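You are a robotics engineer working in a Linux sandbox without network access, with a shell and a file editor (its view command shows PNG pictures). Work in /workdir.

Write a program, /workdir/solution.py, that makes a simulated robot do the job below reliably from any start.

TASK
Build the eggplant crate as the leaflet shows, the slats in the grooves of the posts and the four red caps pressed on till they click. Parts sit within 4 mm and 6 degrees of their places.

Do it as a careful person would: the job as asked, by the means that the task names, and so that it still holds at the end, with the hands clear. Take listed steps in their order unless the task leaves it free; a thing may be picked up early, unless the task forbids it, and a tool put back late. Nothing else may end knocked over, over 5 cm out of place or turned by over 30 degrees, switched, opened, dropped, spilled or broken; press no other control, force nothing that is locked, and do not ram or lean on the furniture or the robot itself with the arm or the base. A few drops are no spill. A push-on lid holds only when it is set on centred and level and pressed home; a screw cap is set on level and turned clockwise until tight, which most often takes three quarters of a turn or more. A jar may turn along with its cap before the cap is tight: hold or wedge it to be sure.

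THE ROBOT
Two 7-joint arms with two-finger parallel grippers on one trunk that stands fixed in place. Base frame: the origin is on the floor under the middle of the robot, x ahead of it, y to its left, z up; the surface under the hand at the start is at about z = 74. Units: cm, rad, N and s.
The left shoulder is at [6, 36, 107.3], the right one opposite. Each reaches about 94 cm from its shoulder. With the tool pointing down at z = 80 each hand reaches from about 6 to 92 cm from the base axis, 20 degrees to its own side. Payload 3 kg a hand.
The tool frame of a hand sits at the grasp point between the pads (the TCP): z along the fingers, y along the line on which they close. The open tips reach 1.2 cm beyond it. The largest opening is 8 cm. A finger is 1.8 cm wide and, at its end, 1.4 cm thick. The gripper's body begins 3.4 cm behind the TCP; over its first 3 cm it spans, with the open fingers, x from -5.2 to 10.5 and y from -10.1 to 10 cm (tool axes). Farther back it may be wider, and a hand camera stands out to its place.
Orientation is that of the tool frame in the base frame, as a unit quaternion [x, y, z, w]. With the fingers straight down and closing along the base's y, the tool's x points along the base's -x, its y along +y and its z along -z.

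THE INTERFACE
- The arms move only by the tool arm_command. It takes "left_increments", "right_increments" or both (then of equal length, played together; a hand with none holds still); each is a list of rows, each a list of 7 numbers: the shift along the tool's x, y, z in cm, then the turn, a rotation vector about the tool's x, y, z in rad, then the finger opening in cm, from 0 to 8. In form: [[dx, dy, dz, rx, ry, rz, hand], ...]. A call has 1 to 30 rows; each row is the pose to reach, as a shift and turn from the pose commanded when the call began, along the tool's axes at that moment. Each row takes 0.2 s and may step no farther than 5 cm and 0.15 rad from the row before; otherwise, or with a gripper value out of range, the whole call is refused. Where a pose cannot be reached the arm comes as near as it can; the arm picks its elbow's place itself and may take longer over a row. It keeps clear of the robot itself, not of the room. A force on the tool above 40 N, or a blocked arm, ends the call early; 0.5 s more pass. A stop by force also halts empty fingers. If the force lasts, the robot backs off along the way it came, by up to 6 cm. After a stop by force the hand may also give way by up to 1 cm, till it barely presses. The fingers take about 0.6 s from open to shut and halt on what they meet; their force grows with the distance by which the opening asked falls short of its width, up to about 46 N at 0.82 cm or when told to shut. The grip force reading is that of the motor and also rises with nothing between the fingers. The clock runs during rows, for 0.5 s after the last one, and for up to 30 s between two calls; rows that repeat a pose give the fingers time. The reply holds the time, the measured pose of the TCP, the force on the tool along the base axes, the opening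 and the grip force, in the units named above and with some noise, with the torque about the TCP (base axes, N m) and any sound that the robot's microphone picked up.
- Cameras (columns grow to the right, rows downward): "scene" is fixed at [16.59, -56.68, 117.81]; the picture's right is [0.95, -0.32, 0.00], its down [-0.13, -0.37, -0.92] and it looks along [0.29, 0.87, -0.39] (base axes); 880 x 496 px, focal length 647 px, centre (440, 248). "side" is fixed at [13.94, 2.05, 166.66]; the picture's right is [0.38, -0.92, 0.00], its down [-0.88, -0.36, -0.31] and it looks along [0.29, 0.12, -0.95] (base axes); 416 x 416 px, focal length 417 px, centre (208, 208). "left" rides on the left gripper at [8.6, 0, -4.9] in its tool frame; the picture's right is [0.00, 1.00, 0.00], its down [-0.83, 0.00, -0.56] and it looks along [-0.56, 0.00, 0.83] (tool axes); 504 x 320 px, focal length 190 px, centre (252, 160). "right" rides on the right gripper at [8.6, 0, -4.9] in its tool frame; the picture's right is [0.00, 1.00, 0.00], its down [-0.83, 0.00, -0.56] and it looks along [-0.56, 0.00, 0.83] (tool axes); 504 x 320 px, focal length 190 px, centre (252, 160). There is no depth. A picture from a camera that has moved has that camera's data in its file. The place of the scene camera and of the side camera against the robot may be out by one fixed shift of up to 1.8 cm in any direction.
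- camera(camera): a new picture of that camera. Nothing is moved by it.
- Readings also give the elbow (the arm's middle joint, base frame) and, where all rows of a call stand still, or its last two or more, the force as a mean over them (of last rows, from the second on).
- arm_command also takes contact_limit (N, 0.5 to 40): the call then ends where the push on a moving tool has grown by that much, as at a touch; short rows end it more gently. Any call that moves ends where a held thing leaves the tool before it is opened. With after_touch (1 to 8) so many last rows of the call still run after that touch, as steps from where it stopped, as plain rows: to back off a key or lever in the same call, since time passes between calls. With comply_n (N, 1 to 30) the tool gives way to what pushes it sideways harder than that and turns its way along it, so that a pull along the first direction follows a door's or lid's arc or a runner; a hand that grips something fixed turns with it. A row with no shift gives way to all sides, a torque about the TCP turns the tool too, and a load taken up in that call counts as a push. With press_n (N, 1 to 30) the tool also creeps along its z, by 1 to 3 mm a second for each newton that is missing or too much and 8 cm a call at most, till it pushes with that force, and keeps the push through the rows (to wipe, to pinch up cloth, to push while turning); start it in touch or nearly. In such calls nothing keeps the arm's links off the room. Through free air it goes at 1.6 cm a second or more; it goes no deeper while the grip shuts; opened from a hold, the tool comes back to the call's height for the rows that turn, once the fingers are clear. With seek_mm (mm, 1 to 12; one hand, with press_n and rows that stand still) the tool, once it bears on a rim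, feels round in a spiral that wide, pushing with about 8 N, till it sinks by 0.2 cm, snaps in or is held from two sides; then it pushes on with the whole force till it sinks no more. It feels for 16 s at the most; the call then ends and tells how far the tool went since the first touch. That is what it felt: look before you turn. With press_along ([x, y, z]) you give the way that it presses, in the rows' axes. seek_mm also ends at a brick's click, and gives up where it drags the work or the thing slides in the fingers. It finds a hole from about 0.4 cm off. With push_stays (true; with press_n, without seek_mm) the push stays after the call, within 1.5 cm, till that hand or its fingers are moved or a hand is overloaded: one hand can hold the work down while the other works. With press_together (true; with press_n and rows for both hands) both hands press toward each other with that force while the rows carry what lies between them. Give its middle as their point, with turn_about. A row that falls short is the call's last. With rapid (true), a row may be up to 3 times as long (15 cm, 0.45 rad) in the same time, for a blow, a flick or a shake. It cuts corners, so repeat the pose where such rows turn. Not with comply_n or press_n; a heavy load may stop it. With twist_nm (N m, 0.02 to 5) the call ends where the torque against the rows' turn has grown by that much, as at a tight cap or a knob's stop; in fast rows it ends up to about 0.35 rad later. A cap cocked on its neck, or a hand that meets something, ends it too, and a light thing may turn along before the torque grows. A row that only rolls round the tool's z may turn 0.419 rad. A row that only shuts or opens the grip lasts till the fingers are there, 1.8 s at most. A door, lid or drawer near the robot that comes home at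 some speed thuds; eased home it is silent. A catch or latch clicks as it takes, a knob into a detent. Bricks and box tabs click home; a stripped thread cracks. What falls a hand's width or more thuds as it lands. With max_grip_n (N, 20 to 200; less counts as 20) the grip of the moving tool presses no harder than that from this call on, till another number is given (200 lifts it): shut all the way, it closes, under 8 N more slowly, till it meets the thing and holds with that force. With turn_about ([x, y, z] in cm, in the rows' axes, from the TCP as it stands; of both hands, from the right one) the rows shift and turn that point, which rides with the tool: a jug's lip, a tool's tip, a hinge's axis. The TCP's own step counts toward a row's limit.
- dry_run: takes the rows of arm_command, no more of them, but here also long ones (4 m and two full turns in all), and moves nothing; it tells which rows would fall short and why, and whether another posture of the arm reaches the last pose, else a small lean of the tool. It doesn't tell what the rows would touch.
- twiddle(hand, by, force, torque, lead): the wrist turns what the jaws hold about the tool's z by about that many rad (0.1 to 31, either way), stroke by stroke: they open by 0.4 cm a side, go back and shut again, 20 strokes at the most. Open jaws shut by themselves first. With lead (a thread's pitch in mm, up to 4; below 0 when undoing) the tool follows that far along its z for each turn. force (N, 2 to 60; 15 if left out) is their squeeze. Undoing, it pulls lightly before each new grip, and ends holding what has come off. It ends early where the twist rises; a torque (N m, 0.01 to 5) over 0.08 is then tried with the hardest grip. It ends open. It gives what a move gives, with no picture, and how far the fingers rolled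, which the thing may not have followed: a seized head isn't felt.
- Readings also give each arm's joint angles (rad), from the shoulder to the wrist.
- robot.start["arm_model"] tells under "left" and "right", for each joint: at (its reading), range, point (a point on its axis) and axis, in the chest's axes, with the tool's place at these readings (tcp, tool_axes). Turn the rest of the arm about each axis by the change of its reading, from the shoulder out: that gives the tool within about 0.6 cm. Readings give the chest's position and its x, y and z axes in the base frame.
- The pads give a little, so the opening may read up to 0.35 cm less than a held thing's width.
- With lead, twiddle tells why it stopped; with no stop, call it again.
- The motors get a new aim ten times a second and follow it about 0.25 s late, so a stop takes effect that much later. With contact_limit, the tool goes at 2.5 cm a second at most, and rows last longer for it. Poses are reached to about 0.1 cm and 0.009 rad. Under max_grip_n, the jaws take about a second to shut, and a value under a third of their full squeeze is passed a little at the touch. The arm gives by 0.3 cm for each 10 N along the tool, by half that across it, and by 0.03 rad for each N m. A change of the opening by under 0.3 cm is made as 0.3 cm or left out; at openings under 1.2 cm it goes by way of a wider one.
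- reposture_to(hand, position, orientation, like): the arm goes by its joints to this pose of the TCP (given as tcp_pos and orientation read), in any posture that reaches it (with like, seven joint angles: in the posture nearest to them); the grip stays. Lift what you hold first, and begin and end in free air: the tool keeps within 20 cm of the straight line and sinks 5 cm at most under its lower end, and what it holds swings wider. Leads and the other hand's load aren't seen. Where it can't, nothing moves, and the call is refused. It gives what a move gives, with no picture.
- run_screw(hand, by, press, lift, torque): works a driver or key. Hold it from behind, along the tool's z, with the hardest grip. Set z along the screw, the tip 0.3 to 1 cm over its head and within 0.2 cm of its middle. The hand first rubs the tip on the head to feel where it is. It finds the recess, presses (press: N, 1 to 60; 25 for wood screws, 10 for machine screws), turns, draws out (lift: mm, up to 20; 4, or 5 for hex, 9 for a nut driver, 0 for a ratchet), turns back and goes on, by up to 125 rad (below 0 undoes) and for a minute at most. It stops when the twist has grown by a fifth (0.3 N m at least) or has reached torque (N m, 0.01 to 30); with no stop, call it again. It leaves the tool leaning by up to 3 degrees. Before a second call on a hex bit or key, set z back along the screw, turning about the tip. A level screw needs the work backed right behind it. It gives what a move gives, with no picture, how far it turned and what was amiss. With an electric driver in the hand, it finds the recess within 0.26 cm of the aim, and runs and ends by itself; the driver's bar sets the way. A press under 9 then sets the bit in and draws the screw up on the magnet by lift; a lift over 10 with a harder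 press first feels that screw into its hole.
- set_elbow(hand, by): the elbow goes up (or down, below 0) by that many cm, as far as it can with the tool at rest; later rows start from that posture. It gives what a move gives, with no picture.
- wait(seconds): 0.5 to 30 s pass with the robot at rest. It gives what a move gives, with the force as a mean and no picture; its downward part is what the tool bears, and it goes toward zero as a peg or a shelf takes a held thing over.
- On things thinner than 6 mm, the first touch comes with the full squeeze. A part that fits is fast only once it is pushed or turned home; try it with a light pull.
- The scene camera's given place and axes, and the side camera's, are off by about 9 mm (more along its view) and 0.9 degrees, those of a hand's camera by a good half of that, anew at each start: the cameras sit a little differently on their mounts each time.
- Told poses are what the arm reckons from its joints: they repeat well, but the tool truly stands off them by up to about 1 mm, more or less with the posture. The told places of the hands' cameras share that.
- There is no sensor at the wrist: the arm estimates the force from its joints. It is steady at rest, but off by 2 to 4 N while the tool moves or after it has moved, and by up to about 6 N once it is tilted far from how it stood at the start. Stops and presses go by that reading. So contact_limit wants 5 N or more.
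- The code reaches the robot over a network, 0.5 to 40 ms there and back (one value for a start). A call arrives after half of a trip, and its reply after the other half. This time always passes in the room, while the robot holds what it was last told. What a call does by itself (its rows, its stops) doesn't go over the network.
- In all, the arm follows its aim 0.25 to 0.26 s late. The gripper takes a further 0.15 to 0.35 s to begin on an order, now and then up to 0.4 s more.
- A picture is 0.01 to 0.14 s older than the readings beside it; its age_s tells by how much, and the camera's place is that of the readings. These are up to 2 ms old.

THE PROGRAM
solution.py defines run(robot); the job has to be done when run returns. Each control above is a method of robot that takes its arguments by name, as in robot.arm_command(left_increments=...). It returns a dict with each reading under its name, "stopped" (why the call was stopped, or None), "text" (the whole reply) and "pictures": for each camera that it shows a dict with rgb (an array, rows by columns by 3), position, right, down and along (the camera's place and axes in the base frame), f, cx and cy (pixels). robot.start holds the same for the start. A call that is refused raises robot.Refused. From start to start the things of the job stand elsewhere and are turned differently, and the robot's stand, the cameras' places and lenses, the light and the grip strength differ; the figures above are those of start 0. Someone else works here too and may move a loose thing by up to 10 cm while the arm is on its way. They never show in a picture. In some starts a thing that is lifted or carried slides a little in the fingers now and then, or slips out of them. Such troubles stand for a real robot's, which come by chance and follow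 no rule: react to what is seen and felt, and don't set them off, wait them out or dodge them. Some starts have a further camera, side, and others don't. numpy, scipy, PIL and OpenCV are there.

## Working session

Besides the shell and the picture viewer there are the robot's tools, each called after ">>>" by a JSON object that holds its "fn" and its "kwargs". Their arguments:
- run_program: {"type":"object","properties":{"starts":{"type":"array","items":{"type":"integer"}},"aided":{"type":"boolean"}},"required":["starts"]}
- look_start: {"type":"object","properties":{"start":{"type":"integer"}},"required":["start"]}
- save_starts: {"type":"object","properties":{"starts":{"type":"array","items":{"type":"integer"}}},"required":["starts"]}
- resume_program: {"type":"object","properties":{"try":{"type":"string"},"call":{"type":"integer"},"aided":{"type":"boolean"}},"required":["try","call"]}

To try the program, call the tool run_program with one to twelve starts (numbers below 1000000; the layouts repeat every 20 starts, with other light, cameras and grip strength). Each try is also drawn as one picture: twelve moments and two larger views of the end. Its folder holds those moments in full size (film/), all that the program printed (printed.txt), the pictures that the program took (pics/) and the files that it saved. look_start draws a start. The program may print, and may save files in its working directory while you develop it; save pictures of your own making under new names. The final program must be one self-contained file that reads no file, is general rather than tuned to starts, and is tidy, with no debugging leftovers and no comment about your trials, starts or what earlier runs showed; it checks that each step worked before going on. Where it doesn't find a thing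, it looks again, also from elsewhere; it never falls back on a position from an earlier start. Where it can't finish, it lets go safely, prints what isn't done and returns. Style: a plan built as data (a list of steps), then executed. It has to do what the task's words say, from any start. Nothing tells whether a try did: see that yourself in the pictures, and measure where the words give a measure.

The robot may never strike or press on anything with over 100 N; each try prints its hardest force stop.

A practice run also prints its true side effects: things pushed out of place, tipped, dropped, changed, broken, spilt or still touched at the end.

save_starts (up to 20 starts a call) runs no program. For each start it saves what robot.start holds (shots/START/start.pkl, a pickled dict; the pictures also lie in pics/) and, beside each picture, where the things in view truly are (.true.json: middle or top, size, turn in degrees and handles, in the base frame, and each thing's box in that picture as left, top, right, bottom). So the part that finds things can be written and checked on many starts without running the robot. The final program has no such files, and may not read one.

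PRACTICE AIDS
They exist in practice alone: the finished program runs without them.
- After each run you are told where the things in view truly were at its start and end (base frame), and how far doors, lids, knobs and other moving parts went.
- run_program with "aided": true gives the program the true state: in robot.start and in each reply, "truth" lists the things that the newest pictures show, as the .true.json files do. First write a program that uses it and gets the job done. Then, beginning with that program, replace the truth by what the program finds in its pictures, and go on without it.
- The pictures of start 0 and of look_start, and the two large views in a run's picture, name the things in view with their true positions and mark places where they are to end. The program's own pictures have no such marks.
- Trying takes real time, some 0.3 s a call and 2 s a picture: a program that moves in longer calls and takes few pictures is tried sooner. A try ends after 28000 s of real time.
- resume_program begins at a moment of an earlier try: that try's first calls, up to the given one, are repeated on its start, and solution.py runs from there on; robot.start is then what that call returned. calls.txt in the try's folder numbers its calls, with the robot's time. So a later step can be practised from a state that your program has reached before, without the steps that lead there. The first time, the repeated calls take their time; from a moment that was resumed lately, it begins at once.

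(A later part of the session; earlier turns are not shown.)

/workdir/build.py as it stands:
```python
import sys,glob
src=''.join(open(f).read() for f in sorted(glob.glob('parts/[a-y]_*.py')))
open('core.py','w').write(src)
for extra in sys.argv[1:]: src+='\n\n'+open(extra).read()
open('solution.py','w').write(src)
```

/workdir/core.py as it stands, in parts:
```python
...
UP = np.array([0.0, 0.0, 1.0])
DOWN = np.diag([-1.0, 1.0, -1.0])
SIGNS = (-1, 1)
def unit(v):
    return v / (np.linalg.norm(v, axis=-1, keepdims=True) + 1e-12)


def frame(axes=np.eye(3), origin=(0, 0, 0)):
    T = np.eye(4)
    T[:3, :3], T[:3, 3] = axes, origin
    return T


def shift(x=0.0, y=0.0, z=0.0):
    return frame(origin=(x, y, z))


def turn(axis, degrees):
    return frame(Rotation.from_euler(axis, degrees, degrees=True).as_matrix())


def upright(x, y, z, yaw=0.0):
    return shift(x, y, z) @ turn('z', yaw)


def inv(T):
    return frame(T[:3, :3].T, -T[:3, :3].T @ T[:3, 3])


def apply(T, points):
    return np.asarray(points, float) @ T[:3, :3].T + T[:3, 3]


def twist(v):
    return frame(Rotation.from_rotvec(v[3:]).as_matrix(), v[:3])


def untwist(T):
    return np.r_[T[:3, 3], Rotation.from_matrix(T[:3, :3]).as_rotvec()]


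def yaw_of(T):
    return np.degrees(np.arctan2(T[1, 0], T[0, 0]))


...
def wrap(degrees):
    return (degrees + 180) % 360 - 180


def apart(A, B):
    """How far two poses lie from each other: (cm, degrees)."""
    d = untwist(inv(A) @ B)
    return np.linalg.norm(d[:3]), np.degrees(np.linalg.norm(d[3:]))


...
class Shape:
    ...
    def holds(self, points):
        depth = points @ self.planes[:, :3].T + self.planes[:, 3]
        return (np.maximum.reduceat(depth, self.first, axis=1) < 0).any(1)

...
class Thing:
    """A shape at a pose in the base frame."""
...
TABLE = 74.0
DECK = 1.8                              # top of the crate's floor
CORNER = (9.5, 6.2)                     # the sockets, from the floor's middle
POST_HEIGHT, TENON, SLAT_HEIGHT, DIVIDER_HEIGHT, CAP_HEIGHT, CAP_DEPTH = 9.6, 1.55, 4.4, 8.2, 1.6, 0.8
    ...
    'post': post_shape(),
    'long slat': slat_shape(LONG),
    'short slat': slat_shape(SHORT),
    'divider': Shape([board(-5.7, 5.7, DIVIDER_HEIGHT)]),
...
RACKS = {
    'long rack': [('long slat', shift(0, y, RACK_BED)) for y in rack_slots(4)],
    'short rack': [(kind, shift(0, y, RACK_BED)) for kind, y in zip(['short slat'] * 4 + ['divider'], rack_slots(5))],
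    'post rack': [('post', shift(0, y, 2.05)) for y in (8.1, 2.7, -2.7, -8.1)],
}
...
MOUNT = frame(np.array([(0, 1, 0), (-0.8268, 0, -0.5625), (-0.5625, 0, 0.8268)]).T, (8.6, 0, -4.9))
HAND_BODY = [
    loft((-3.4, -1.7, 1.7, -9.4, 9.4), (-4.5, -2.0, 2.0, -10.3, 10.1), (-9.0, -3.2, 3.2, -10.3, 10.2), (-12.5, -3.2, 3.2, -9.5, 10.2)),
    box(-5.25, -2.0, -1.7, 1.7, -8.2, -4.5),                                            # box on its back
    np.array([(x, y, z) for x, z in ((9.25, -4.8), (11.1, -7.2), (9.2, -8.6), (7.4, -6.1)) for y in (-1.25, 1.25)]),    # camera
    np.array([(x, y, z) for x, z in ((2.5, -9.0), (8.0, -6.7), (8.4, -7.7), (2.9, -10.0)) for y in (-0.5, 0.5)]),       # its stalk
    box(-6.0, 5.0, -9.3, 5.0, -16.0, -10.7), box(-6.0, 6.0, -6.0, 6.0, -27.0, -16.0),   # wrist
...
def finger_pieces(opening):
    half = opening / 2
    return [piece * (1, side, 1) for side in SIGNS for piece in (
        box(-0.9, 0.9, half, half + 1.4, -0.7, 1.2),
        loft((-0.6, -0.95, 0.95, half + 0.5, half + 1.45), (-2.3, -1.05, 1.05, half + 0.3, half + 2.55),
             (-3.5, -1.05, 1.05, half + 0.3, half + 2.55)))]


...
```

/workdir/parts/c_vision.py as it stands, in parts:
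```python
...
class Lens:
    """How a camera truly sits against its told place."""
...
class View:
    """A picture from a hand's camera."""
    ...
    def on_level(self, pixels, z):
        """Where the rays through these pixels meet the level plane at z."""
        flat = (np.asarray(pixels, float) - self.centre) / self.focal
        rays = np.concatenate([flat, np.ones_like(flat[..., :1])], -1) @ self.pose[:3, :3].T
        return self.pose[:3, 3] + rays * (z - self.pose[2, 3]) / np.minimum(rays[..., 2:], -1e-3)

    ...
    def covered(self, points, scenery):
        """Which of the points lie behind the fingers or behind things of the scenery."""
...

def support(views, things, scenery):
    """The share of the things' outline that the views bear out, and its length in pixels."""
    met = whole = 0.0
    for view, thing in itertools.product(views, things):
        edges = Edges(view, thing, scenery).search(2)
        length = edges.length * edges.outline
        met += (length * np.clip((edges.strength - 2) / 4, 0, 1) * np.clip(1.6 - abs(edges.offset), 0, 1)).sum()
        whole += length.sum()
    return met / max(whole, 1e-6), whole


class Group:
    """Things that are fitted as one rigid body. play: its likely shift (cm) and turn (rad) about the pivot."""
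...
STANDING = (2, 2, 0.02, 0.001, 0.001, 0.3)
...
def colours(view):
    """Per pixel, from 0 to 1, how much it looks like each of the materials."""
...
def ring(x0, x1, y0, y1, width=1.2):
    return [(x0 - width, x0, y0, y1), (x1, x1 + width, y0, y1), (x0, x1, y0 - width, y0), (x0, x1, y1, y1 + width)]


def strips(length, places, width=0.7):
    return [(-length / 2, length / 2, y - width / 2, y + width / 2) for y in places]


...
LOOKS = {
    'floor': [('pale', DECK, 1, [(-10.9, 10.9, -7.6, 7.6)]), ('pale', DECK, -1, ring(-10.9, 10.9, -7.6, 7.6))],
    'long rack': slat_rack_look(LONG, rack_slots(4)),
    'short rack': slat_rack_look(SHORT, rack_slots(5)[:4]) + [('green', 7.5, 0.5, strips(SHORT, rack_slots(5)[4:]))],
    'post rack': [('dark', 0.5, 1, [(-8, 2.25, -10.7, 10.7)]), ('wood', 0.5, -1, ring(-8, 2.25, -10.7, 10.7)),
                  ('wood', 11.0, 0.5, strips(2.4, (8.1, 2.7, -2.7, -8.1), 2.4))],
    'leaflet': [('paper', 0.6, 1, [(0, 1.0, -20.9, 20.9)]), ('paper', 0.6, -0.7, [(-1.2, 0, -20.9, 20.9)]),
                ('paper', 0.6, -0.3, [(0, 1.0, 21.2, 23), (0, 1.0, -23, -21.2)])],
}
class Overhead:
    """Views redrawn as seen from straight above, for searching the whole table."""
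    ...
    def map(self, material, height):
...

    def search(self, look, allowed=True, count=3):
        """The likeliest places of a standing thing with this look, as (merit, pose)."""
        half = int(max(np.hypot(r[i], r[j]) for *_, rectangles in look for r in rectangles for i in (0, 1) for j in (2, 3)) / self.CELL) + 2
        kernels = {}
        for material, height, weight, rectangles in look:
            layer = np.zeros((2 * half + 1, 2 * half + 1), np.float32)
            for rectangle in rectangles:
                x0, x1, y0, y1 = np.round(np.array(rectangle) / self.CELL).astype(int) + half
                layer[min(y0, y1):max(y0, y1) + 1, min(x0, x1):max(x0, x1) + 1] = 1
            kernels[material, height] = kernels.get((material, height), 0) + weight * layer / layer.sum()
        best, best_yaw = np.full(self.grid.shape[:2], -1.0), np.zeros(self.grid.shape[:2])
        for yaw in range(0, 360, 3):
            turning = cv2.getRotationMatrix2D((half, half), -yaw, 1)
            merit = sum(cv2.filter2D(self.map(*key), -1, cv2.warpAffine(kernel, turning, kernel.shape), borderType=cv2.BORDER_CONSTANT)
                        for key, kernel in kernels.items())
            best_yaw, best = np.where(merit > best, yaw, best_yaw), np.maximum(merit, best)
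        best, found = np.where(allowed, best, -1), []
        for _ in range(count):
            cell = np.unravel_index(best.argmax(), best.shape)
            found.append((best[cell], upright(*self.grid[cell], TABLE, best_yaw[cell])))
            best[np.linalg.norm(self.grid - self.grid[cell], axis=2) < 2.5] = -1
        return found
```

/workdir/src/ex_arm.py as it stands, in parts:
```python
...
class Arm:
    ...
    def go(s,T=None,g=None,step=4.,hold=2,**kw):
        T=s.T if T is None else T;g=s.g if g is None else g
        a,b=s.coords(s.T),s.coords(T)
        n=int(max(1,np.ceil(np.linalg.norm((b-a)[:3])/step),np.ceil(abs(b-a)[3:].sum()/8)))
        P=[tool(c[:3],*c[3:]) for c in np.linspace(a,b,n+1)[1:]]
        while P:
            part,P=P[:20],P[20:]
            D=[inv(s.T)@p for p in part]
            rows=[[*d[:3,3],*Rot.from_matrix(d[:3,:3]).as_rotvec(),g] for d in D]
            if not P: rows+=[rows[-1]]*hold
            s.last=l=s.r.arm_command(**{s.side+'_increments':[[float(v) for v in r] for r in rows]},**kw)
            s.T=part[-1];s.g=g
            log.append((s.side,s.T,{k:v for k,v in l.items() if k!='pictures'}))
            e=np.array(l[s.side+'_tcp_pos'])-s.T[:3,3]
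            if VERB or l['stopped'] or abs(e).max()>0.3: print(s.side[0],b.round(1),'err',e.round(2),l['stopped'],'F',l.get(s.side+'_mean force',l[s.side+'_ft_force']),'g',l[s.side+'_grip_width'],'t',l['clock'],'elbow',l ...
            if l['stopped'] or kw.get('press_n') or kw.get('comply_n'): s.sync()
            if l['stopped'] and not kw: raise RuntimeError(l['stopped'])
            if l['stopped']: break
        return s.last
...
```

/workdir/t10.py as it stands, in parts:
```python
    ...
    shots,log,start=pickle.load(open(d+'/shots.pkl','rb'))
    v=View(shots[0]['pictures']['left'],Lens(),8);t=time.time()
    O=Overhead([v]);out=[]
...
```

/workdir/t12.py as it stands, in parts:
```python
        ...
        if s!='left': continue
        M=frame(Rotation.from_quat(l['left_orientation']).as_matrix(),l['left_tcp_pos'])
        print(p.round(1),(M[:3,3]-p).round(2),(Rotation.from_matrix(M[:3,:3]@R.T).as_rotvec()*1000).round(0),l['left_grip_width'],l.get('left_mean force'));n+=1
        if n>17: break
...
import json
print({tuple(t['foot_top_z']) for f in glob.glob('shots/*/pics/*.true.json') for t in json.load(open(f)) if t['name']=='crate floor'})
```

```bash
cd /workdir; python - <<'E'
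import json,glob
print({tuple(t['foot_top_z']) for f in glob.glob('shots/*/pics/*.true.json') for t in json.load(open(f))['things'] if t['name']=='crate floor'})
s=open('parts/c_vision.py').read()
s=s.replace("""    'floor': [('pale', DECK, 1, [(-10.9, 10.9, -7.6, 7.6)]), ('pale', DECK, -1, ring(-10.9, 10.9, -7.6, 7.6))],""",
"""    'floor': [('pale', DECK, 1.6, [(-10.9, 10.9, -7.6, 7.6)]), ('pale', DECK, -0.8, ring(-10.9, 10.9, -7.6, 7.6)),
              ('pale', DECK, -0.8, strips(16, (-2.6, 2.6), 0.5) +
               [(a * 9.0, a * 10.0, b * 5.7, b * 6.7) for a in SIGNS for b in SIGNS])],""")
s=s.replace("""    'leaflet': [('paper', 0.6, 1, [(0, 1.0, -20.9, 20.9)]), ('paper', 0.6, -0.7, [(-1.2, 0, -20.9, 20.9)]),
                ('paper', 0.6, -0.3, [(0, 1.0, 21.2, 23), (0, 1.0, -23, -21.2)])],""",
"""    'leaflet': [('paper', 0.6, 1, [(0, 1.0, -20.9, 20.9)]), ('table', 0.6, 0.7, [(-1.2, -0.2, -20.9, 20.9)]),
                ('paper', 0.6, -0.3, [(0, 1.0, 21.2, 23), (0, 1.0, -23, -21.2)])],""")
s=s.replace('''    def search(self, look, allowed''','''    def wall(self, beyond):
        """The table's left edge, where the wall stands, as a line (normal x, normal y, distance) past y = beyond."""
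        table, y, best = self.map('table', 0), self.grid[:, 0, 1], (0.0, np.array([0, 1.0, self.grid[-1, 0, 1]]))
        fall = np.maximum(np.roll(table, 2, axis=0) - np.roll(table, -2, axis=0), 0)[:, abs(self.grid[0, :, 0] - 60) < 22]
        for slope in np.arange(-0.2, 0.2, 0.005):
            shear = np.float32([[1, 0, 0], [-slope, 1, slope * fall.shape[1] / 2]])
            merit = cv2.warpAffine(fall, shear, fall.shape[::-1]).mean(1) * (y > beyond) * (y < y[-4])
            if merit.max() > best[0]:
                near = merit * (abs(y - y[merit.argmax()]) < 0.8)
                best = merit.max(), np.array([-slope, 1, near @ y / near.sum() - slope * 60]) / np.hypot(slope, 1)
        return best[1]

    def search(self, look, allowed''')
open('parts/c_vision.py','w').write(s)
E
cat > parts/d_arm.py <<'E'


# ------------------------------------------------------------------ room to move

def skin(pieces, spacing):
    """Points all over the surface of convex pieces."""
    points = []
    for piece in pieces:
        for a, b, c in piece[ConvexHull(piece).simplices]:
            n = int(np.linalg.norm([b - a, c - a, c - b], axis=1).max() / spacing * 1.5) + 1
            u, v = np.array([(i, j) for i in range(n + 1) for j in range(n + 1 - i)]).T / n
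            points.append(a + np.outer(u, b - a) + np.outer(v, c - a))
    points = np.vstack(points)
    return np.vstack([*pieces, points[np.unique(np.round(points / spacing), axis=0, return_index=True)[1]]])


BODY_SKIN = np.vstack([skin(HAND_BODY[:4], 0.5), skin(HAND_BODY[4:], 1.2)])


@lru_cache(maxsize=None)
def hand_skin(opening):
    return np.vstack([BODY_SKIN, skin(finger_pieces(opening), 0.3)])


class Relief:
    """The heights of the table and of what stands on it, and the wall beside it."""
    CELL, ORIGIN, SIZE = 0.125, np.array([5.0, -55.0]), (880, 1080)

    def __init__(self, things, wall):
        self.wall, self.widened = wall, {}
        self.heights = np.full(self.SIZE, TABLE, np.float32)
        for thing in things:
            for piece, planes in zip(thing.shape.pieces, thing.shape.faces):
                self.add(apply(thing.pose, piece), planes @ inv(thing.pose))

    def cells(self, points):
        return np.clip(np.round((points[:, :2] - self.ORIGIN) / self.CELL).astype(int), 0, np.subtract(self.SIZE, 1))

    def add(self, corners, planes):
        cells = self.cells(corners)
        low, high = cells.min(0), cells.max(0) + 1
        inside = np.zeros(high - low, np.uint8)
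        cv2.fillConvexPoly(inside, cv2.convexHull((cells - low)[:, ::-1].astype(np.int32)), 1)
        x, y = (self.ORIGIN[k] + self.CELL * np.arange(low[k], high[k]) for k in (0, 1))
        top = np.full(inside.shape, corners[:, 2].max())
        for a, b, c, d in planes[planes[:, 2] > 0.45]:
            top = np.minimum(top, -(d + a * x[:, None] + b * y) / c)
        patch = self.heights[low[0]:high[0], low[1]:high[1]]
        np.maximum(patch, top * inside, out=patch, casting='unsafe')

    def rise(self, points, margin):
        """How far the points must rise to be over everything within the margin beside them; below 0 if they are."""
        if margin not in self.widened:
            size = 2 * int(round(margin / self.CELL)) + 1
            self.widened[margin] = cv2.dilate(self.heights, cv2.getStructuringElement(cv2.MORPH_ELLIPSE, (size, size)))
        return (self.widened[margin][tuple(self.cells(points).T)] - points[:, 2]).max()

    def wall_gap(self, points):
        return (self.wall[2] - points[:, :2] @ self.wall[:2]).min()


# ------------------------------------------------------------------ the arms

class Trouble(Exception):
    """A step did not go as planned."""


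def tool_pose(x, y, z, yaw=0.0, pitch=0.0, roll=0.0):
    """Fingers down; at yaw 0 they close along y, with the camera toward the robot. Pitch raises the camera's side."""
    return frame(Rotation.from_euler('ZYX', (yaw, pitch, roll), degrees=True).as_matrix() @ DOWN, (x, y, z))


def raised(T, by):
    return shift(z=by) @ T


class Arm:
    UPPER_ARM, FOREARM, WRIST_DROP, WRIST_OFFSET = 32.66, 39.28, 20.7, 8.8

    def __init__(self, robot, side):
        self.robot, self.side, self.sign = robot, side, 1 if side == 'left' else -1
        self.shoulder = np.add(robot.start['chest position'], robot.start['arm_model'][side]['point'][0])
        self.roll_range = robot.start['arm_model'][side]['range'][6]
        self.lens, self.load, self.hold = Lens(), None, np.eye(4)
        self.read(robot.start)
        self.aim, self.opening = self.pose, min(self.width, 8.0)

    def read(self, reply):
        self.reply, self.width = reply, reply[self.side + '_grip_width']
        self.pose = frame(Rotation.from_quat(reply[self.side + '_orientation']).as_matrix(), reply[self.side + '_tcp_pos'])
        self.carry()

    def carry(self):
        if self.load:
            self.load.pose = self.pose @ self.hold

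    def look(self):
        view = View(self.robot.camera(camera=self.side)['pictures'][self.side], self.lens, self.width)
        self.pose = view.tool
        self.carry()
        return view

    def ease(self, T):
        """How well the arm gets to this pose with its elbow up: 1 with ease, 0 at its limit."""
        z = T[:3, 2]
        hub = T[:3, 3] - self.WRIST_DROP * z - self.shoulder
        forearm = hub * (1, 1, 0)
        for _ in range(3):
            outward = unit(forearm - (forearm @ z) * z)
            wrist = hub - self.WRIST_OFFSET * outward
            reach, way = np.linalg.norm(wrist), unit(wrist)
            dip = np.arccos(np.clip((reach ** 2 + self.FOREARM ** 2 - self.UPPER_ARM ** 2) / (2 * reach * self.FOREARM), -1, 1)) + 0.21
            forearm = way * np.cos(dip) - unit(UP - way[2] * way) * np.sin(dip)
        middle, half = np.mean(self.roll_range), np.ptp(self.roll_range) / 2
        roll = self.sign * np.arctan2(-outward @ T[:3, 1], -outward @ T[:3, 0])
        off_middle = abs((roll - middle + np.pi) % (2 * np.pi) - np.pi)
        return min((reach - 22.0) / 4, (70.5 - reach) / 4, (np.arccos(forearm @ z) - 0.15) / 0.3, (half - 0.2 - off_middle) / 0.5, 1.0)

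    def coordinates(self, T):
        """Position, yaw, pitch and roll, with the yaw counted the way that the wrist can turn."""
        yaw, pitch, roll = Rotation.from_matrix(T[:3, :3] @ DOWN).as_euler('ZYX', degrees=True)
        x, y, _ = T[:3, 3] - self.shoulder
        middle = np.degrees(np.arctan2(y, x) + self.sign * np.mean(self.roll_range))
        return np.r_[T[:3, 3], middle + wrap(yaw - middle), pitch, roll]

    def line(self, start, goal, step=4.0):
        a, b = self.coordinates(start), self.coordinates(goal)
        count = int(np.ceil(max(np.linalg.norm((b - a)[:3]) / step, abs(b - a)[3:].sum() / 8, 1)))
        return [tool_pose(*c) for c in np.linspace(a, b, count + 1)[1:]]

    def move(self, poses, opening=None, **options):
        """Goes through the poses. False if the arm stopped short."""
        self.opening = self.opening if opening is None else opening
        poses = list(poses) + [poses[-1]] * 2
        while poses:
            count = 20 if len(poses) > 22 else 22
            batch, poses = poses[:count], poses[count:]
            rows = [[*map(float, untwist(inv(self.aim) @ T)), float(self.opening)] for T in batch]
            self.read(self.robot.arm_command(**{self.side + '_increments': rows}, **options))
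            distance, angle = apart(batch[-1], self.pose)
            short = self.reply['stopped'] or 'out of reach' in self.reply['text']
            self.aim = self.pose if short or distance > 0.3 or angle > 1.0 else batch[-1]
            if short:
                return False
        return True

    def go(self, goal, step=4.0, **options):
        return self.move(self.line(self.aim, goal, step), **options)

    def true_to(self, goal):
        """The pose to ask for so that the tool, lagging as it does now, ends at the goal."""
        return goal @ inv(self.pose) @ self.aim

    def grip(self, opening):
        self.move([self.aim] * 3, opening)

    def outline(self, opening):
        """Points on the hand and on its load, in the tool frame."""
        if self.load:
            return np.vstack([hand_skin(round(self.width, 1)), apply(self.hold, self.load.shape.points)])
        return hand_skin(round(max(opening, self.width), 1))

    def route(self, goal, relief, opening):
        """Poses that lead to the goal over everything: straight, or else turning in the middle of the table."""
        points = self.outline(opening)
        gap = min(1.0, *(relief.wall_gap(apply(T, points)) - 0.1 for T in (self.aim, goal)))
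        middle = [frame(T[:3, :3], (48, 20 * self.sign, T[2, 3])) for T in (self.aim, goal)]
        for stops in ([self.aim, goal], [self.aim, *middle, goal]):
            floors = [TABLE]
            for a, b in zip(stops, stops[1:]):
                rises = [(T[2, 3], relief.rise(apply(T, points), 1.5) + 1.5) for T in [a] + self.line(a, b, 1.5)]
                floors.append(max([z + rise for z, rise in rises if rise > 0], default=TABLE))
            floors.append(TABLE)
            high = [raised(T, max(floors[k] - T[2, 3], floors[k + 1] - T[2, 3], 0)) for k, T in enumerate(stops)]
            corners, poses = [self.aim, *high, goal], []
            for a, b in zip(corners, corners[1:]):
                if not np.allclose(a, b, atol=1e-3):
                    poses += self.line(a, b) + [b]
            least = min(0, self.ease(self.aim) - 0.05)
            if all(self.ease(T) > least and relief.wall_gap(apply(T, points)) > gap for T in poses):
                return poses or [goal]
        return None

    def travel(self, goal, relief, opening=None):
        poses = self.route(goal, relief, self.opening if opening is None else opening)
        if poses is None:
            raise Trouble(f'the {self.side} hand has no free way')
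        if not self.move(poses, opening):
            raise Trouble(f'the {self.side} hand stopped on its way: {self.reply["stopped"]}')
E
cat > parts/e_job.py <<'E'


# ------------------------------------------------------------------ grips

class Kind:
    """How parts of one kind are gripped and set in."""

    def __init__(self, width, opening, top, bite, depth, offsets=(0,), turns=(0, 180), alike=(0, 180), pitch=10):
        self.width, self.opening = width, opening       # across the fingers, and their opening to take it
        self.top, self.bite = top, bite                 # its top over its origin, and how far the tips go under that
        self.depth = depth                              # how far under its origin the part reaches, plus how deep it goes in
        self.offsets, self.turns, self.pitch = offsets, turns, pitch
        self.alike = alike                              # turns that leave it looking the same

    def grips(self):
        """Poses of the tool in the part's frame, each with what speaks against it."""
        for offset, yaw, pitch in itertools.product(self.offsets, self.turns, range(-30, 31, 5)):
            tips = 1.2 * np.cos(np.radians(pitch)) + 0.9 * abs(np.sin(np.radians(pitch)))
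            yield tool_pose(offset, 0, self.top - self.bite + tips, yaw, pitch), 0.25 * abs(offset) + 0.04 * abs(pitch - self.pitch)


QUARTERS = (0, 90, 180, 270)
KINDS = {
    'post': Kind(2.4, 4.0, POST_HEIGHT, 2.6, TENON, turns=QUARTERS, alike=(0,), pitch=5),
    'long slat': Kind(0.7, 2.0, SLAT_HEIGHT - 0.5, 2.0, 0, offsets=(0, -2, 2, -4, 4, -6, 6)),
    'short slat': Kind(0.7, 2.0, SLAT_HEIGHT - 0.5, 2.0, 0, offsets=(0, -1, 1, -2, 2)),
    'divider': Kind(0.7, 2.0, DIVIDER_HEIGHT, 2.0, 0, offsets=(0, -2, 2)),
    'cap': Kind(3.1, 4.6, CAP_HEIGHT, 1.3, 0, turns=QUARTERS, alike=QUARTERS, pitch=10),
}


def tightness(relief, points):
    """0 with room all round the points, more as it gets tight, infinite without room."""
    gap = relief.wall_gap(points)
    for cost, margin in ((0, 1.0), (1, 0.625), (3, 0.375)):
        if gap > margin and relief.rise(points, margin) < -0.2:
            return cost
    return np.inf


# ------------------------------------------------------------------ the plan

class Seat:
    """The place of a part on the crate's floor. entry: how far over it the part first meets the crate."""

    def __init__(self, name, kind, pose, entry, posts=(), may_fall=0.0):
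        self.name, self.kind, self.pose, self.entry, self.posts, self.may_fall = name, kind, pose, entry, posts, may_fall


def post_seat(a, b):
    yaw = {(-1, -1): 0, (1, -1): 90, (1, 1): 180, (-1, 1): -90}[a, b]
    return Seat(('post', a, b), 'post', upright(a * CORNER[0], b * CORNER[1], DECK, yaw), TENON)


def slat_seat(length, side, ring):
    long, z = length == 'long', ring * SLAT_HEIGHT
    pose = upright(0, side * CORNER[1], DECK + z) if long else upright(side * CORNER[0], 0, DECK + z, 90)
    posts = [('post', end, side) if long else ('post', side, end) for end in SIGNS]
    return Seat((length + ' slat', side, ring), length + ' slat', pose, POST_HEIGHT - z, posts, 3.2 if ring == 0 else 0.0)


def cap_seat(a, b):
    return Seat(('cap', a, b), 'cap', shift(a * CORNER[0], b * CORNER[1], DECK + POST_HEIGHT - CAP_DEPTH), CAP_DEPTH, [('post', a, b)])


DIVIDER_SEAT = Seat(('divider',), 'divider', upright(0, 0, DECK, 90), POST_HEIGHT)
CORNERS = list(itertools.product(SIGNS, SIGNS))

# The divider stands in the hand's way to the short slats, so the right hand holds it while those are taken.
PLAN = [
    ('survey',),
    *(('fit_part', post_seat(*corner)) for corner in CORNERS),
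    ('fit_part', slat_seat('long', -1, 0)),
    ('fit_part', slat_seat('long', 1, 0)),
    ('fit_part', slat_seat('short', -1, 0)),
    ('hold_divider',),
    ('fit_part', slat_seat('short', 1, 0)),
    ('fit_part', slat_seat('short', -1, 1)),
    ('fit_part', slat_seat('short', 1, 1)),
    ('return_divider',),
    ('fit_part', slat_seat('long', -1, 1)),
    ('fit_part', slat_seat('long', 1, 1)),
    ('fit_part', DIVIDER_SEAT),
    *(('fit_part', cap_seat(*corner)) for corner in CORNERS),
    ('clear_hands',),
]


# ------------------------------------------------------------------ the job

IN_RACK = (0.2, 0.2, 0.02, 0.02, 0.01, 0.05)
IN_SOCKET = (0.06, 0.06, 0.01, 0.005, 0.005, 0.04)
IN_HAND = (0.3, 0.1, 0.3, 0.005, 0.1, 0.01)
LYING = (1.0, 1.0, 0.3, 0.15, 0.15, 0.5)
FREE = (0.5, 0.5, 0.5, 0.1, 0.1, 0.1)


class Job:
    def __init__(self, robot):
        self.left, self.right = Arm(robot, 'left'), Arm(robot, 'right')
        self.fixtures = {}          # floor, racks and leaflet by kind
        self.parts = []
        self.base = {}              # part -> the floor or rack that it stands in
        self.seated = {}            # seat's name -> part
        self.wall = np.array([0, 1.0, 52.0])

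    # ---- what is where

    def things(self, without=()):
        return [thing for thing in [*self.fixtures.values(), *self.parts] if thing not in without]

    def relief(self, *without):
        return Relief(self.things((*without, self.left.load, self.right.load)), self.wall)

    def with_contents(self, fixture):
        return [fixture] + [part for part in self.parts if self.base.get(part) is fixture]

    def seat_pose(self, seat):
        """Where the seat is now: slats and caps go by the posts as these truly stand."""
        pose = self.fixtures['floor'].pose @ seat.pose
        posts = [self.seated[name].pose for name in seat.posts if name in self.seated]
        if len(posts) == 1 and seat.kind == 'cap':
            return posts[0] @ shift(z=POST_HEIGHT - CAP_DEPTH)
        if len(posts) == 2:
            a, b = (apply(inv(pose) @ post, (0, 0, POST_HEIGHT)) for post in posts)
            return pose @ upright(*(a + b)[:2] / 2, 0, np.degrees(np.arctan((b - a)[1] / (b - a)[0])))
        return pose

    def view_of(self, arm, point, distance, yaw, pitch):
        """A picture of the point from about this far and this way round, or None if the hand can't get there."""
        relief, axes = self.relief(), tool_pose(0, 0, 0, yaw, pitch)
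        goal = shift(*(point - apply(axes @ MOUNT, (0, 0, distance)))) @ axes
        goal = raised(goal, max(relief.rise(apply(goal, arm.outline(8)), 2.5) + 2.5, 0))
        if arm.ease(goal) < 0.2 or relief.wall_gap(apply(goal, arm.outline(8))) < 3 or arm.route(goal, relief, 8) is None:
            return None
        arm.travel(goal, relief, 8)
        return arm.look()

    def survey(self):
        self.right.go(tool_pose(40, -40, 108))
        views = []
        for x, pitch in ((44, 20), (60, 15)):
            self.left.go(tool_pose(x, 18, 110, 0, pitch), opening=8)
            views.append(self.left.look())
        self.find_fixtures(views)
        floor = self.fixtures['floor']
        for yaw, pitch in ((0, 0), (70, 25), (-90, 0), (-180, 25), (-135, 0), (-45, 30)):
            views.append(self.view_of(self.left, floor.pose[:3, 3], 22, yaw, pitch))
        for kind in RACKS:
            views.append(self.view_of(self.left, self.fixtures[kind].pose[:3, 3], 26, 0, 20) or
                         self.view_of(self.left, self.fixtures[kind].pose[:3, 3], 30, -20, 0))
        views = [view for view in views if view]
        fit(views, [Group([floor], STANDING)], self.things(), (8, 8, 6, 4, 3, 2), self.left.lens)
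        for kind in RACKS:
            fit(views, [Group(self.with_contents(self.fixtures[kind]), STANDING)], self.things(), (6, 4, 3))
        fit(views, [Group([self.fixtures['leaflet']], (2, 2, 0.05, 0.001, 0.02, 0.1))], self.things(), (8, 6, 4, 3))
        for part in self.parts:
            self.refine(views, part)
        self.wall = Overhead(views).wall(self.fixtures['long rack'].pose[1, 3] + 5)
        self.find_caps(views)

    def find_fixtures(self, views):
        overhead = Overhead(views)
        free = np.ones(overhead.grid.shape[:2], bool)
        for kind, look in LOOKS.items():
            allowed = free
            if kind == 'leaflet':
                way = overhead.grid - self.fixtures['floor'].pose[:2, 3]
                allowed = (way[..., 0] > 5) & (way[..., 0] < 35) & (abs(way[..., 1]) < 25)
            _, pose = overhead.search(look, allowed, 1)[0]
            self.fixtures[kind] = Thing(kind, pose)
            free = free & (np.linalg.norm(overhead.grid - pose[:2, 3], axis=2) > 10)
            for held, place in RACKS.get(kind, []):
                self.parts.append(Thing(held, pose @ place))
                self.base[self.parts[-1]] = self.fixtures[kind]
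        self.wall = overhead.wall(self.fixtures['long rack'].pose[1, 3] + 5)

    def best_of(self, views, thing, poses, play, reaches=(3, 2)):
        """Fits the thing from each of the poses and leaves it at the one that the views bear out best."""
        tried = []
        for pose in poses:
            thing.pose = pose
            fit(views, [Group([thing], play)], self.things(), reaches)
            tried.append((support(views, [thing], self.things(), creases=True)[0], thing.pose))
        share, thing.pose = max(tried, key=lambda result: result[0])
        return share

    def refine(self, views, part):
        """Measures a part in its rack; a post may face any of four ways."""
        turns = QUARTERS if part.kind == 'post' else (0,)
        return self.best_of(views, part, [part.pose @ turn('z', angle) for angle in turns], IN_RACK)

    def find_caps(self, views):
        leaflet = self.fixtures['leaflet']
        for view in views:
            count, _, stats, centres = cv2.connectedComponentsWithStats((colours(view)['red'] > 0.5).astype(np.uint8))
            for area, centre in zip(stats[1:, cv2.CC_STAT_AREA], centres[1:]):
                spot = view.on_level(centre, TABLE + 1.2)
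                size = area * (apply(inv(view.pose), spot)[2] / view.focal) ** 2
                caps = [part for part in self.parts if part.kind == 'cap']
                if not 4 < size < 30 or view.covered(spot[None], [leaflet])[0] or any(np.linalg.norm(cap.middle - spot) < 2.6 for cap in caps):
                    continue
                cap = Thing('cap', np.eye(4))
                if self.best_of(views, cap, [upright(*spot[:2], TABLE + 0.1, yaw) for yaw in (0, 30, 60)], LYING, (8, 6, 4, 3, 2)) > 0.5:
                    self.parts.append(cap)

    # ---- taking and setting parts

    def choose(self, arm, parts, seat=None):
        """The best way to take one of the parts and bring it to the seat: (part, grip, turn of the part on the seat)."""
        options = []
        for part in parts:
            kind, relief = KINDS[part.kind], self.relief(part)
            hand = hand_skin(kind.opening)
            for grip, cost in kind.grips():
                take = part.pose @ grip
                ease = min(arm.ease(take), arm.ease(raised(take, 7)), arm.ease(raised(take, 14)))
                if ease < 0.1 or part.shape.holds(apply(raised(grip, -0.4), BODY_SKIN)).any():
                    continue
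                cost += tightness(relief, apply(take, hand)) + 3 * (1 - ease)
                if seat is None:
                    options.append((cost, part, grip, np.eye(4)))
                    continue
                for angle in kind.alike if cost < np.inf else ():
                    put = self.seat_pose(seat) @ turn('z', angle) @ grip
                    ease = min(arm.ease(put), arm.ease(raised(put, seat.entry + 2)))
                    turning = abs(arm.coordinates(put)[3] - arm.coordinates(take)[3])
                    if ease > 0.1:
                        more = self.fall(relief, put, hand, seat)[1] + 3 * (1 - ease) + turning / 180
                        options.append((cost + more, part, grip, turn('z', angle)))
        best = min(options, key=lambda option: option[0], default=(np.inf,))
        if best[0] == np.inf:
            raise Trouble(f'no {parts[0].kind} can be taken')
        return best[1:]

    @staticmethod
    def fall(relief, put, hand, seat):
        """How far over its seat the hand must let go of a part for want of room, and what speaks against that."""
        options = [(tightness(relief, apply(raised(put, height), hand)) + 2 * height, height)
                   for height in np.arange(0, seat.may_fall + 0.01, 0.4)]
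        return min(options)[::-1]

    def track(self, view, fixture):
        things = self.with_contents(fixture)
        fit([view], [Group(things, STANDING)], self.things(), (6, 4, 3, 2))
        if support([view], things, self.things())[0] < 0.5:
            raise Trouble(f'the {fixture.kind} is not where it was')

    def take(self, arm, part, grip):
        kind = KINDS[part.kind]
        arm.travel(raised(part.pose @ grip, kind.bite + 3), self.relief(), kind.opening)
        view = arm.look()
        if part in self.base:
            self.track(view, self.base[part])
            self.refine([view], part)
        else:
            fit([view], [Group([part], (1, 1, 0.02, 0.005, 0.005, 0.2))], self.things(), (8, 6, 4, 3, 2))
        if support([view], [part], self.things())[0] < 0.5:
            raise Trouble(f'the {part.kind} is not where it was')
        goal = arm.true_to(part.pose @ grip)
        above = raised(goal, kind.bite + 0.5)
        if not arm.move(arm.line(arm.aim, above, 1.0) + [above] + arm.line(above, goal, 0.5), contact_limit=8):
            raise Trouble(f'the fingers met something beside the {part.kind}')
        before = arm.pose
        arm.grip(0)
        if abs(arm.width - kind.width) > 0.35:
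            raise Trouble(f'the fingers missed the {part.kind}')
        error = untwist(inv(before) @ part.pose @ grip)
        arm.load, arm.hold = part, twist(error * (1, 0, 1, 0, 1, 0)) @ inv(grip)
        self.base.pop(part, None)
        arm.go(raised(arm.aim, 2.5), 0.6)

    def measure_load(self, arm, view):
        fit([view], [Group([arm.load], IN_HAND, view.tool)], self.things(), (6, 4, 3, 2))
        arm.hold = inv(view.tool) @ arm.load.pose

    def set_in(self, arm, seat, twirl):
        part, kind, floor = arm.load, KINDS[arm.load.kind], self.fixtures['floor']

        def put():
            return self.seat_pose(seat) @ twirl @ inv(arm.hold)

        arm.travel(raised(put(), seat.entry + 1.2), self.relief())
        view = arm.look()
        self.track(view, floor)
        fit([view], [Group([self.seated[name]], IN_SOCKET) for name in seat.posts], self.things(), (2, 2))
        self.measure_load(arm, view)
        height, _ = self.fall(self.relief(), put(), hand_skin(kind.opening), seat)
        arm.go(arm.true_to(raised(put(), seat.entry + 0.3)), 0.5)
        goal = arm.true_to(raised(put(), height))
        mouth = raised(goal, seat.entry - height - 0.6)
        arm.move(arm.line(arm.aim, raised(mouth, 0.85)) + arm.line(raised(mouth, 0.85), mouth, 0.15) + arm.line(mouth, goal, 0.5), contact_limit=7)
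        if part.kind == 'cap':
            arm.move([arm.aim] * 10, press_n=25)
        arm.load = None
        arm.grip(kind.opening)
        arm.go(raised(arm.aim, kind.bite + 4), 1.5)
        part.pose = self.seat_pose(seat) @ twirl
        view = arm.look()
        self.track(view, floor)
        fit([view], [Group([part], FREE)], self.things(), (6, 4, 3, 2))
        self.base[part], self.seated[seat.name] = floor, part

    # ---- the steps

    def fit_part(self, seat):
        parts = [part for part in self.parts if part.kind == seat.kind and part not in self.seated.values()]
        part, grip, twirl = self.choose(self.left, parts, seat)
        self.take(self.left, part, grip)
        self.set_in(self.left, seat, twirl)

    def hold_divider(self):
        divider, rack = next(part for part in self.parts if part.kind == 'divider'), self.fixtures['short rack']
        self.left.travel(tool_pose(42, 34, 104), self.relief())
        views = [self.view_of(self.right, rack.pose[:3, 3], 24, yaw, pitch) for yaw, pitch in ((0, 0), (90, 20), (160, 20), (-40, 20))]
        fit([view for view in views if view], [Group(self.with_contents(rack), (0.05, 0.05, 0.02, 0.001, 0.001, 0.005))],
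            self.things(), (10, 8, 6, 4, 3, 2), self.right.lens)
        _, grip, _ = self.choose(self.right, [divider])
        self.slot = inv(rack.pose) @ divider.pose
        self.take(self.right, divider, grip)
        self.right.travel(shift(45 - self.right.aim[0, 3], -42 - self.right.aim[1, 3], 12) @ self.right.aim, self.relief())

    def return_divider(self):
        arm, rack = self.right, self.fixtures['short rack']
        divider = arm.load
        self.left.travel(tool_pose(42, 34, 104), self.relief())
        arm.travel(raised(rack.pose @ self.slot @ inv(arm.hold), 2.6), self.relief())
        view = arm.look()
        self.track(view, rack)
        self.measure_load(arm, view)
        arm.go(arm.true_to(raised(rack.pose @ self.slot @ inv(arm.hold), 1.7)), 0.5)
        arm.go(arm.true_to(rack.pose @ self.slot @ inv(arm.hold)), 0.25, contact_limit=7)
        arm.load, self.base[divider] = None, rack
        arm.grip(2.0)
        arm.go(raised(arm.aim, 6), 1.5)
        arm.travel(tool_pose(40, -40, 108), self.relief())

    def clear_hands(self):
        self.left.travel(tool_pose(42, 25, 106), self.relief(), 8)


def run(robot):
    job = Job(robot)
    for name, *arguments in PLAN:
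        getattr(job, name)(*arguments)
E
python - <<'E'
s=open('/workdir/parts/c_vision.py').read()
s=s.replace("def support(views, things, scenery):","def support(views, things, scenery, creases=False):").replace("length = edges.length * edges.outline","length = edges.length * (edges.outline | creases)")
open('/workdir/parts/c_vision.py','w').write(s)
E
cat > hooks.py <<'E'
# ---- development hooks
import pickle, time, traceback, io, zlib
LOG=open('log.txt','w')
def say(*a):
    print(*a,file=LOG,flush=True)
def P(T): 
    a=Rotation.from_matrix(T[:3,:3]).as_euler('ZYX',degrees=True)
    return '(%.2f %.2f %.2f|%.1f %.1f %.1f)'%(*T[:3,3],*a)
def D(T):
    d=untwist(T);return '[%.2f %.2f %.2f|%.1f %.1f %.1f]'%(*d[:3],*np.degrees(d[3:]))
class Recorder:
    def __init__(s,robot): s.robot=robot;s.start=robot.start;s.tape=[];s.Refused=getattr(robot,'Refused',Exception)
    def __getattr__(s,name):
        def call(**kw):
            r=getattr(s.robot,name)(**kw);s.tape.append((name,kw,r));return r
        return call
REC=[None]
_move=Arm.move
def move(self,poses,opening=None,**kw):
    ok=_move(self,poses,opening,**kw);r=self.reply;s=self.side
    extra=[l for l in r['text'].split('\n') if not l.startswith(('left_','right_','chest','clock','left joints','right joints','hardest','stops so','truth'))]
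    say('  #%d %s'%(len(REC[0].tape),s[0]),np.round(self.coordinates(self.pose),2).tolist(),'err',np.round(self.pose[:3,3]-poses[-1][:3,3],2).tolist(),'w',self.width,'F',r.get(s+'_mean force',r[s+'_ft_force']),'ey %.0f'%r[s+'_elbow'][1],kw or '',' | '.join(extra)[:400])
    return ok
Arm.move=move
_fit=fit
def fit(views,groups,scenery,reaches=(4,3,2,2),lens=None):
    _fit(views,groups,scenery,reaches,lens)
    if QUIET[0]: return
    for g in groups:
        say('     fit #%d'%len(REC[0].tape),g.things[0].kind,len(g.things),'v%d'%len(views),P(g.things[0].pose),'d',D(inv(g.origin)@g.pivot),'sup %.2f %.0f'%support(views,g.things,scenery),'lens '+D(lens.error) if lens else '')
QUIET=[False]
_best=Job.best_of
def best_of(self,views,thing,poses,*a,**k):
    QUIET[0]=True;r=_best(self,views,thing,poses,*a,**k);QUIET[0]=False
    say('     best',thing.kind,P(thing.pose),'d',D(inv(poses[0])@thing.pose),'%.2f'%r);return r
Job.best_of=best_of
_choose=Job.choose
def choose(self,arm,parts,*a,**k):
    t=time.time();r=_choose(self,arm,parts,*a,**k)
    say('   choose',r[0].kind,P(r[0].pose),'grip',P(frame(r[1][:3,:3]@DOWN,r[1][:3,3])),'%.1fs'%(time.time()-t));return r
Job.choose=choose
def wrap_step(name):
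    f=getattr(Job,name)
    def g(self,*a,**k):
        say('==',name,*[getattr(x,'name',getattr(x,'kind','')) for x in a],'#%d'%len(REC[0].tape),'t %.0f'%(time.time()-T0));JOB[0]=self
        try: return f(self,*a,**k)
        except Trouble as e: say('!! Trouble in',name,e);raise
    setattr(Job,name,g)
JOB=[None];T0=time.time()
for n in {s[0] for s in PLAN}: wrap_step(n)
_run=run
def run(robot):
    REC[0]=rec=Recorder(robot)
    try: _run(rec)
    except Exception as e:
        say(traceback.format_exc());print('FAILED',repr(e)[:200])
    finally:
        if not hasattr(robot,'offline'): pickle.dump((robot.start,rec.tape),open('tape.pkl','wb'))
        print('time %.0f'%(time.time()-T0))
E
python build.py hooks.py; python - <<'E'
from dev import *
for d in sorted(glob.glob('runs/006_*'))[:10:2]:
    shots,log,start=pickle.load(open(d+'/shots.pkl','rb'))
    class R: pass
    R.start=start;j=Job(R);v=View(shots[0]['pictures']['left'],Lens(),8);t=time.time()
    j.find_fixtures([v]);print(d[-2:],[(k[:2],*f.pose[:2,3].tolist(),round(yaw_of(f.pose))) for k,f in j.fixtures.items()],j.wall.round(2),'%.1f'%(time.time()-t))
t=time.time();r=j.relief();print(time.time()-t);r.rise(hand_skin(2.0),1.5);print(time.time()-t,len(hand_skin(2.0)))
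E
```

```text
{(74.0, 77.2)}
20 [('fl', 54.75, 16.5, 93), ('lo', 44.75, 37.75, -12), ('sh', 40.0, -8.0, -6), ('po', 37.25, 14.25, 0), ('le', 68.75, 14.0, 0)] [-1.000e-02  1.000e+00  5.152e+01] 11.2
22 [('fl', 56.75, 22.0, 90), ('lo', 54.0, 45.75, 177), ('sh', 50.0, -0.5, 3), ('po', 42.5, 21.0, 0), ('le', 71.0, 21.25, 9)] [-0.    1.   58.46] 10.9
25 [('fl', 53.25, 20.25, 93), ('lo', 52.25, 45.25, 9), ('sh', 54.5, -2.0, 0), ('po', 40.5, 20.5, 0), ('le', 66.75, 22.5, 6)] [-0.    1.   58.77] 9.8
27 [('fl', 51.75, 19.5, 0), ('lo', 43.25, 36.75, 0), ('sh', 51.25, -8.0, 0), ('po', 36.5, 16.0, 0), ('le', 67.25, 12.5, -6)] [-1.000e-02  1.000e+00  5.249e+01] 8.0
29 [('fl', 69.25, 24.25, 84), ('lo', 60.25, 50.0, 6), ('sh', 56.5, 2.25, 0), ('po', 52.0, 24.75, 0), ('le', 83.75, 15.75, 6)] [-0.    1.   62.62] 8.2
0.007979869842529297
0.04378509521484375 5290
```

>>> {"fn": "run_program", "kwargs": {"starts": [2], "aided": true}}

```text
start 2: the program ran to its end; ended at 145 s after 68 calls; force stops 0; side effects: none; picture: runs/009_start2/film.png
truly, at the start (base frame, cm): crate floor middle [56.0, 22.1, 75.6], turned -88.0 degrees; corner post middle [41.9, 29.2, 80.1], turned -91.0 degrees; corner post middle [41.8, 23.8, 80.1], turned -1.0 degrees; corner post middle [41.7, 18.4, 80.1], turned -91.0 degrees; corner post middle [41.7, 13.0, 80.1], turned 179.0 degrees; long slat middle [53.7, 50.9, 77.0], turned -4.0 degrees; short slat middle [49.1, 6.7, 77.0], turned 4.0 degrees; long slat middle [53.5, 47.5, 77.0], turned -4.0 degrees; short slat middle [49.3, 3.3, 77.0], turned 4.0 degrees; long slat middle [53.3, 44.1, 77.0], turned -4.0 degrees; short slat middle [49.6, -0.1, 77.0], turned 4.0 degrees; long slat middle [53.1, 40.7, 77.0],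 turned -4.0 degrees; short slat middle [49.8, -3.5, 77.0], turned 4.0 degrees; divider middle [50.0, -6.9, 78.9], turned 4.0 degrees; corner cap middle [34.3, 7.7, 74.8], turned -97.0 degrees; corner cap middle [36.2, 2.4, 74.8], turned 95.0 degrees
truly, at the end (base frame, cm): crate floor middle [56.0, 22.1, 75.6], turned -88.0 degrees; corner post middle [49.5, 31.3, 80.0], turned -88.0 degrees; corner post middle [50.1, 12.4, 80.0], turned 2.0 degrees; corner post middle [61.9, 31.8, 80.0], turned -178.0 degrees; corner post middle [62.5, 12.8, 80.0], turned 92.0 degrees; long slat middle [53.7, 50.9, 77.0], turned -4.0 degrees; short slat middle [49.1, 6.7, 77.0], turned 4.0 degrees; long slat middle [53.5, 47.5, 77.0], turned -4.0 degrees; short slat middle [49.3, 3.3, 77.0], turned 4.0 degrees; long slat middle [53.3, 44.1, 77.0], turned -4.0 degrees; short slat middle [49.6, -0.1, 77.0], turned 4.0 degrees; long slat middle [53.1, 40.7, 77.0], turned -4.0 degrees; short slat middle [49.8, -3.5, 77.0], turned 4.0 degrees; divider middle [50.0, -6.9, 78.9], turned 4.0 degrees; corner cap middle [34.3, 7.7, 74.8], turned -97.0 degrees; corner cap middle [36.2, 2.4, 74.8], turned 95.0 degrees
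FAILED Trouble('no long slat can be taken')
time 137
```

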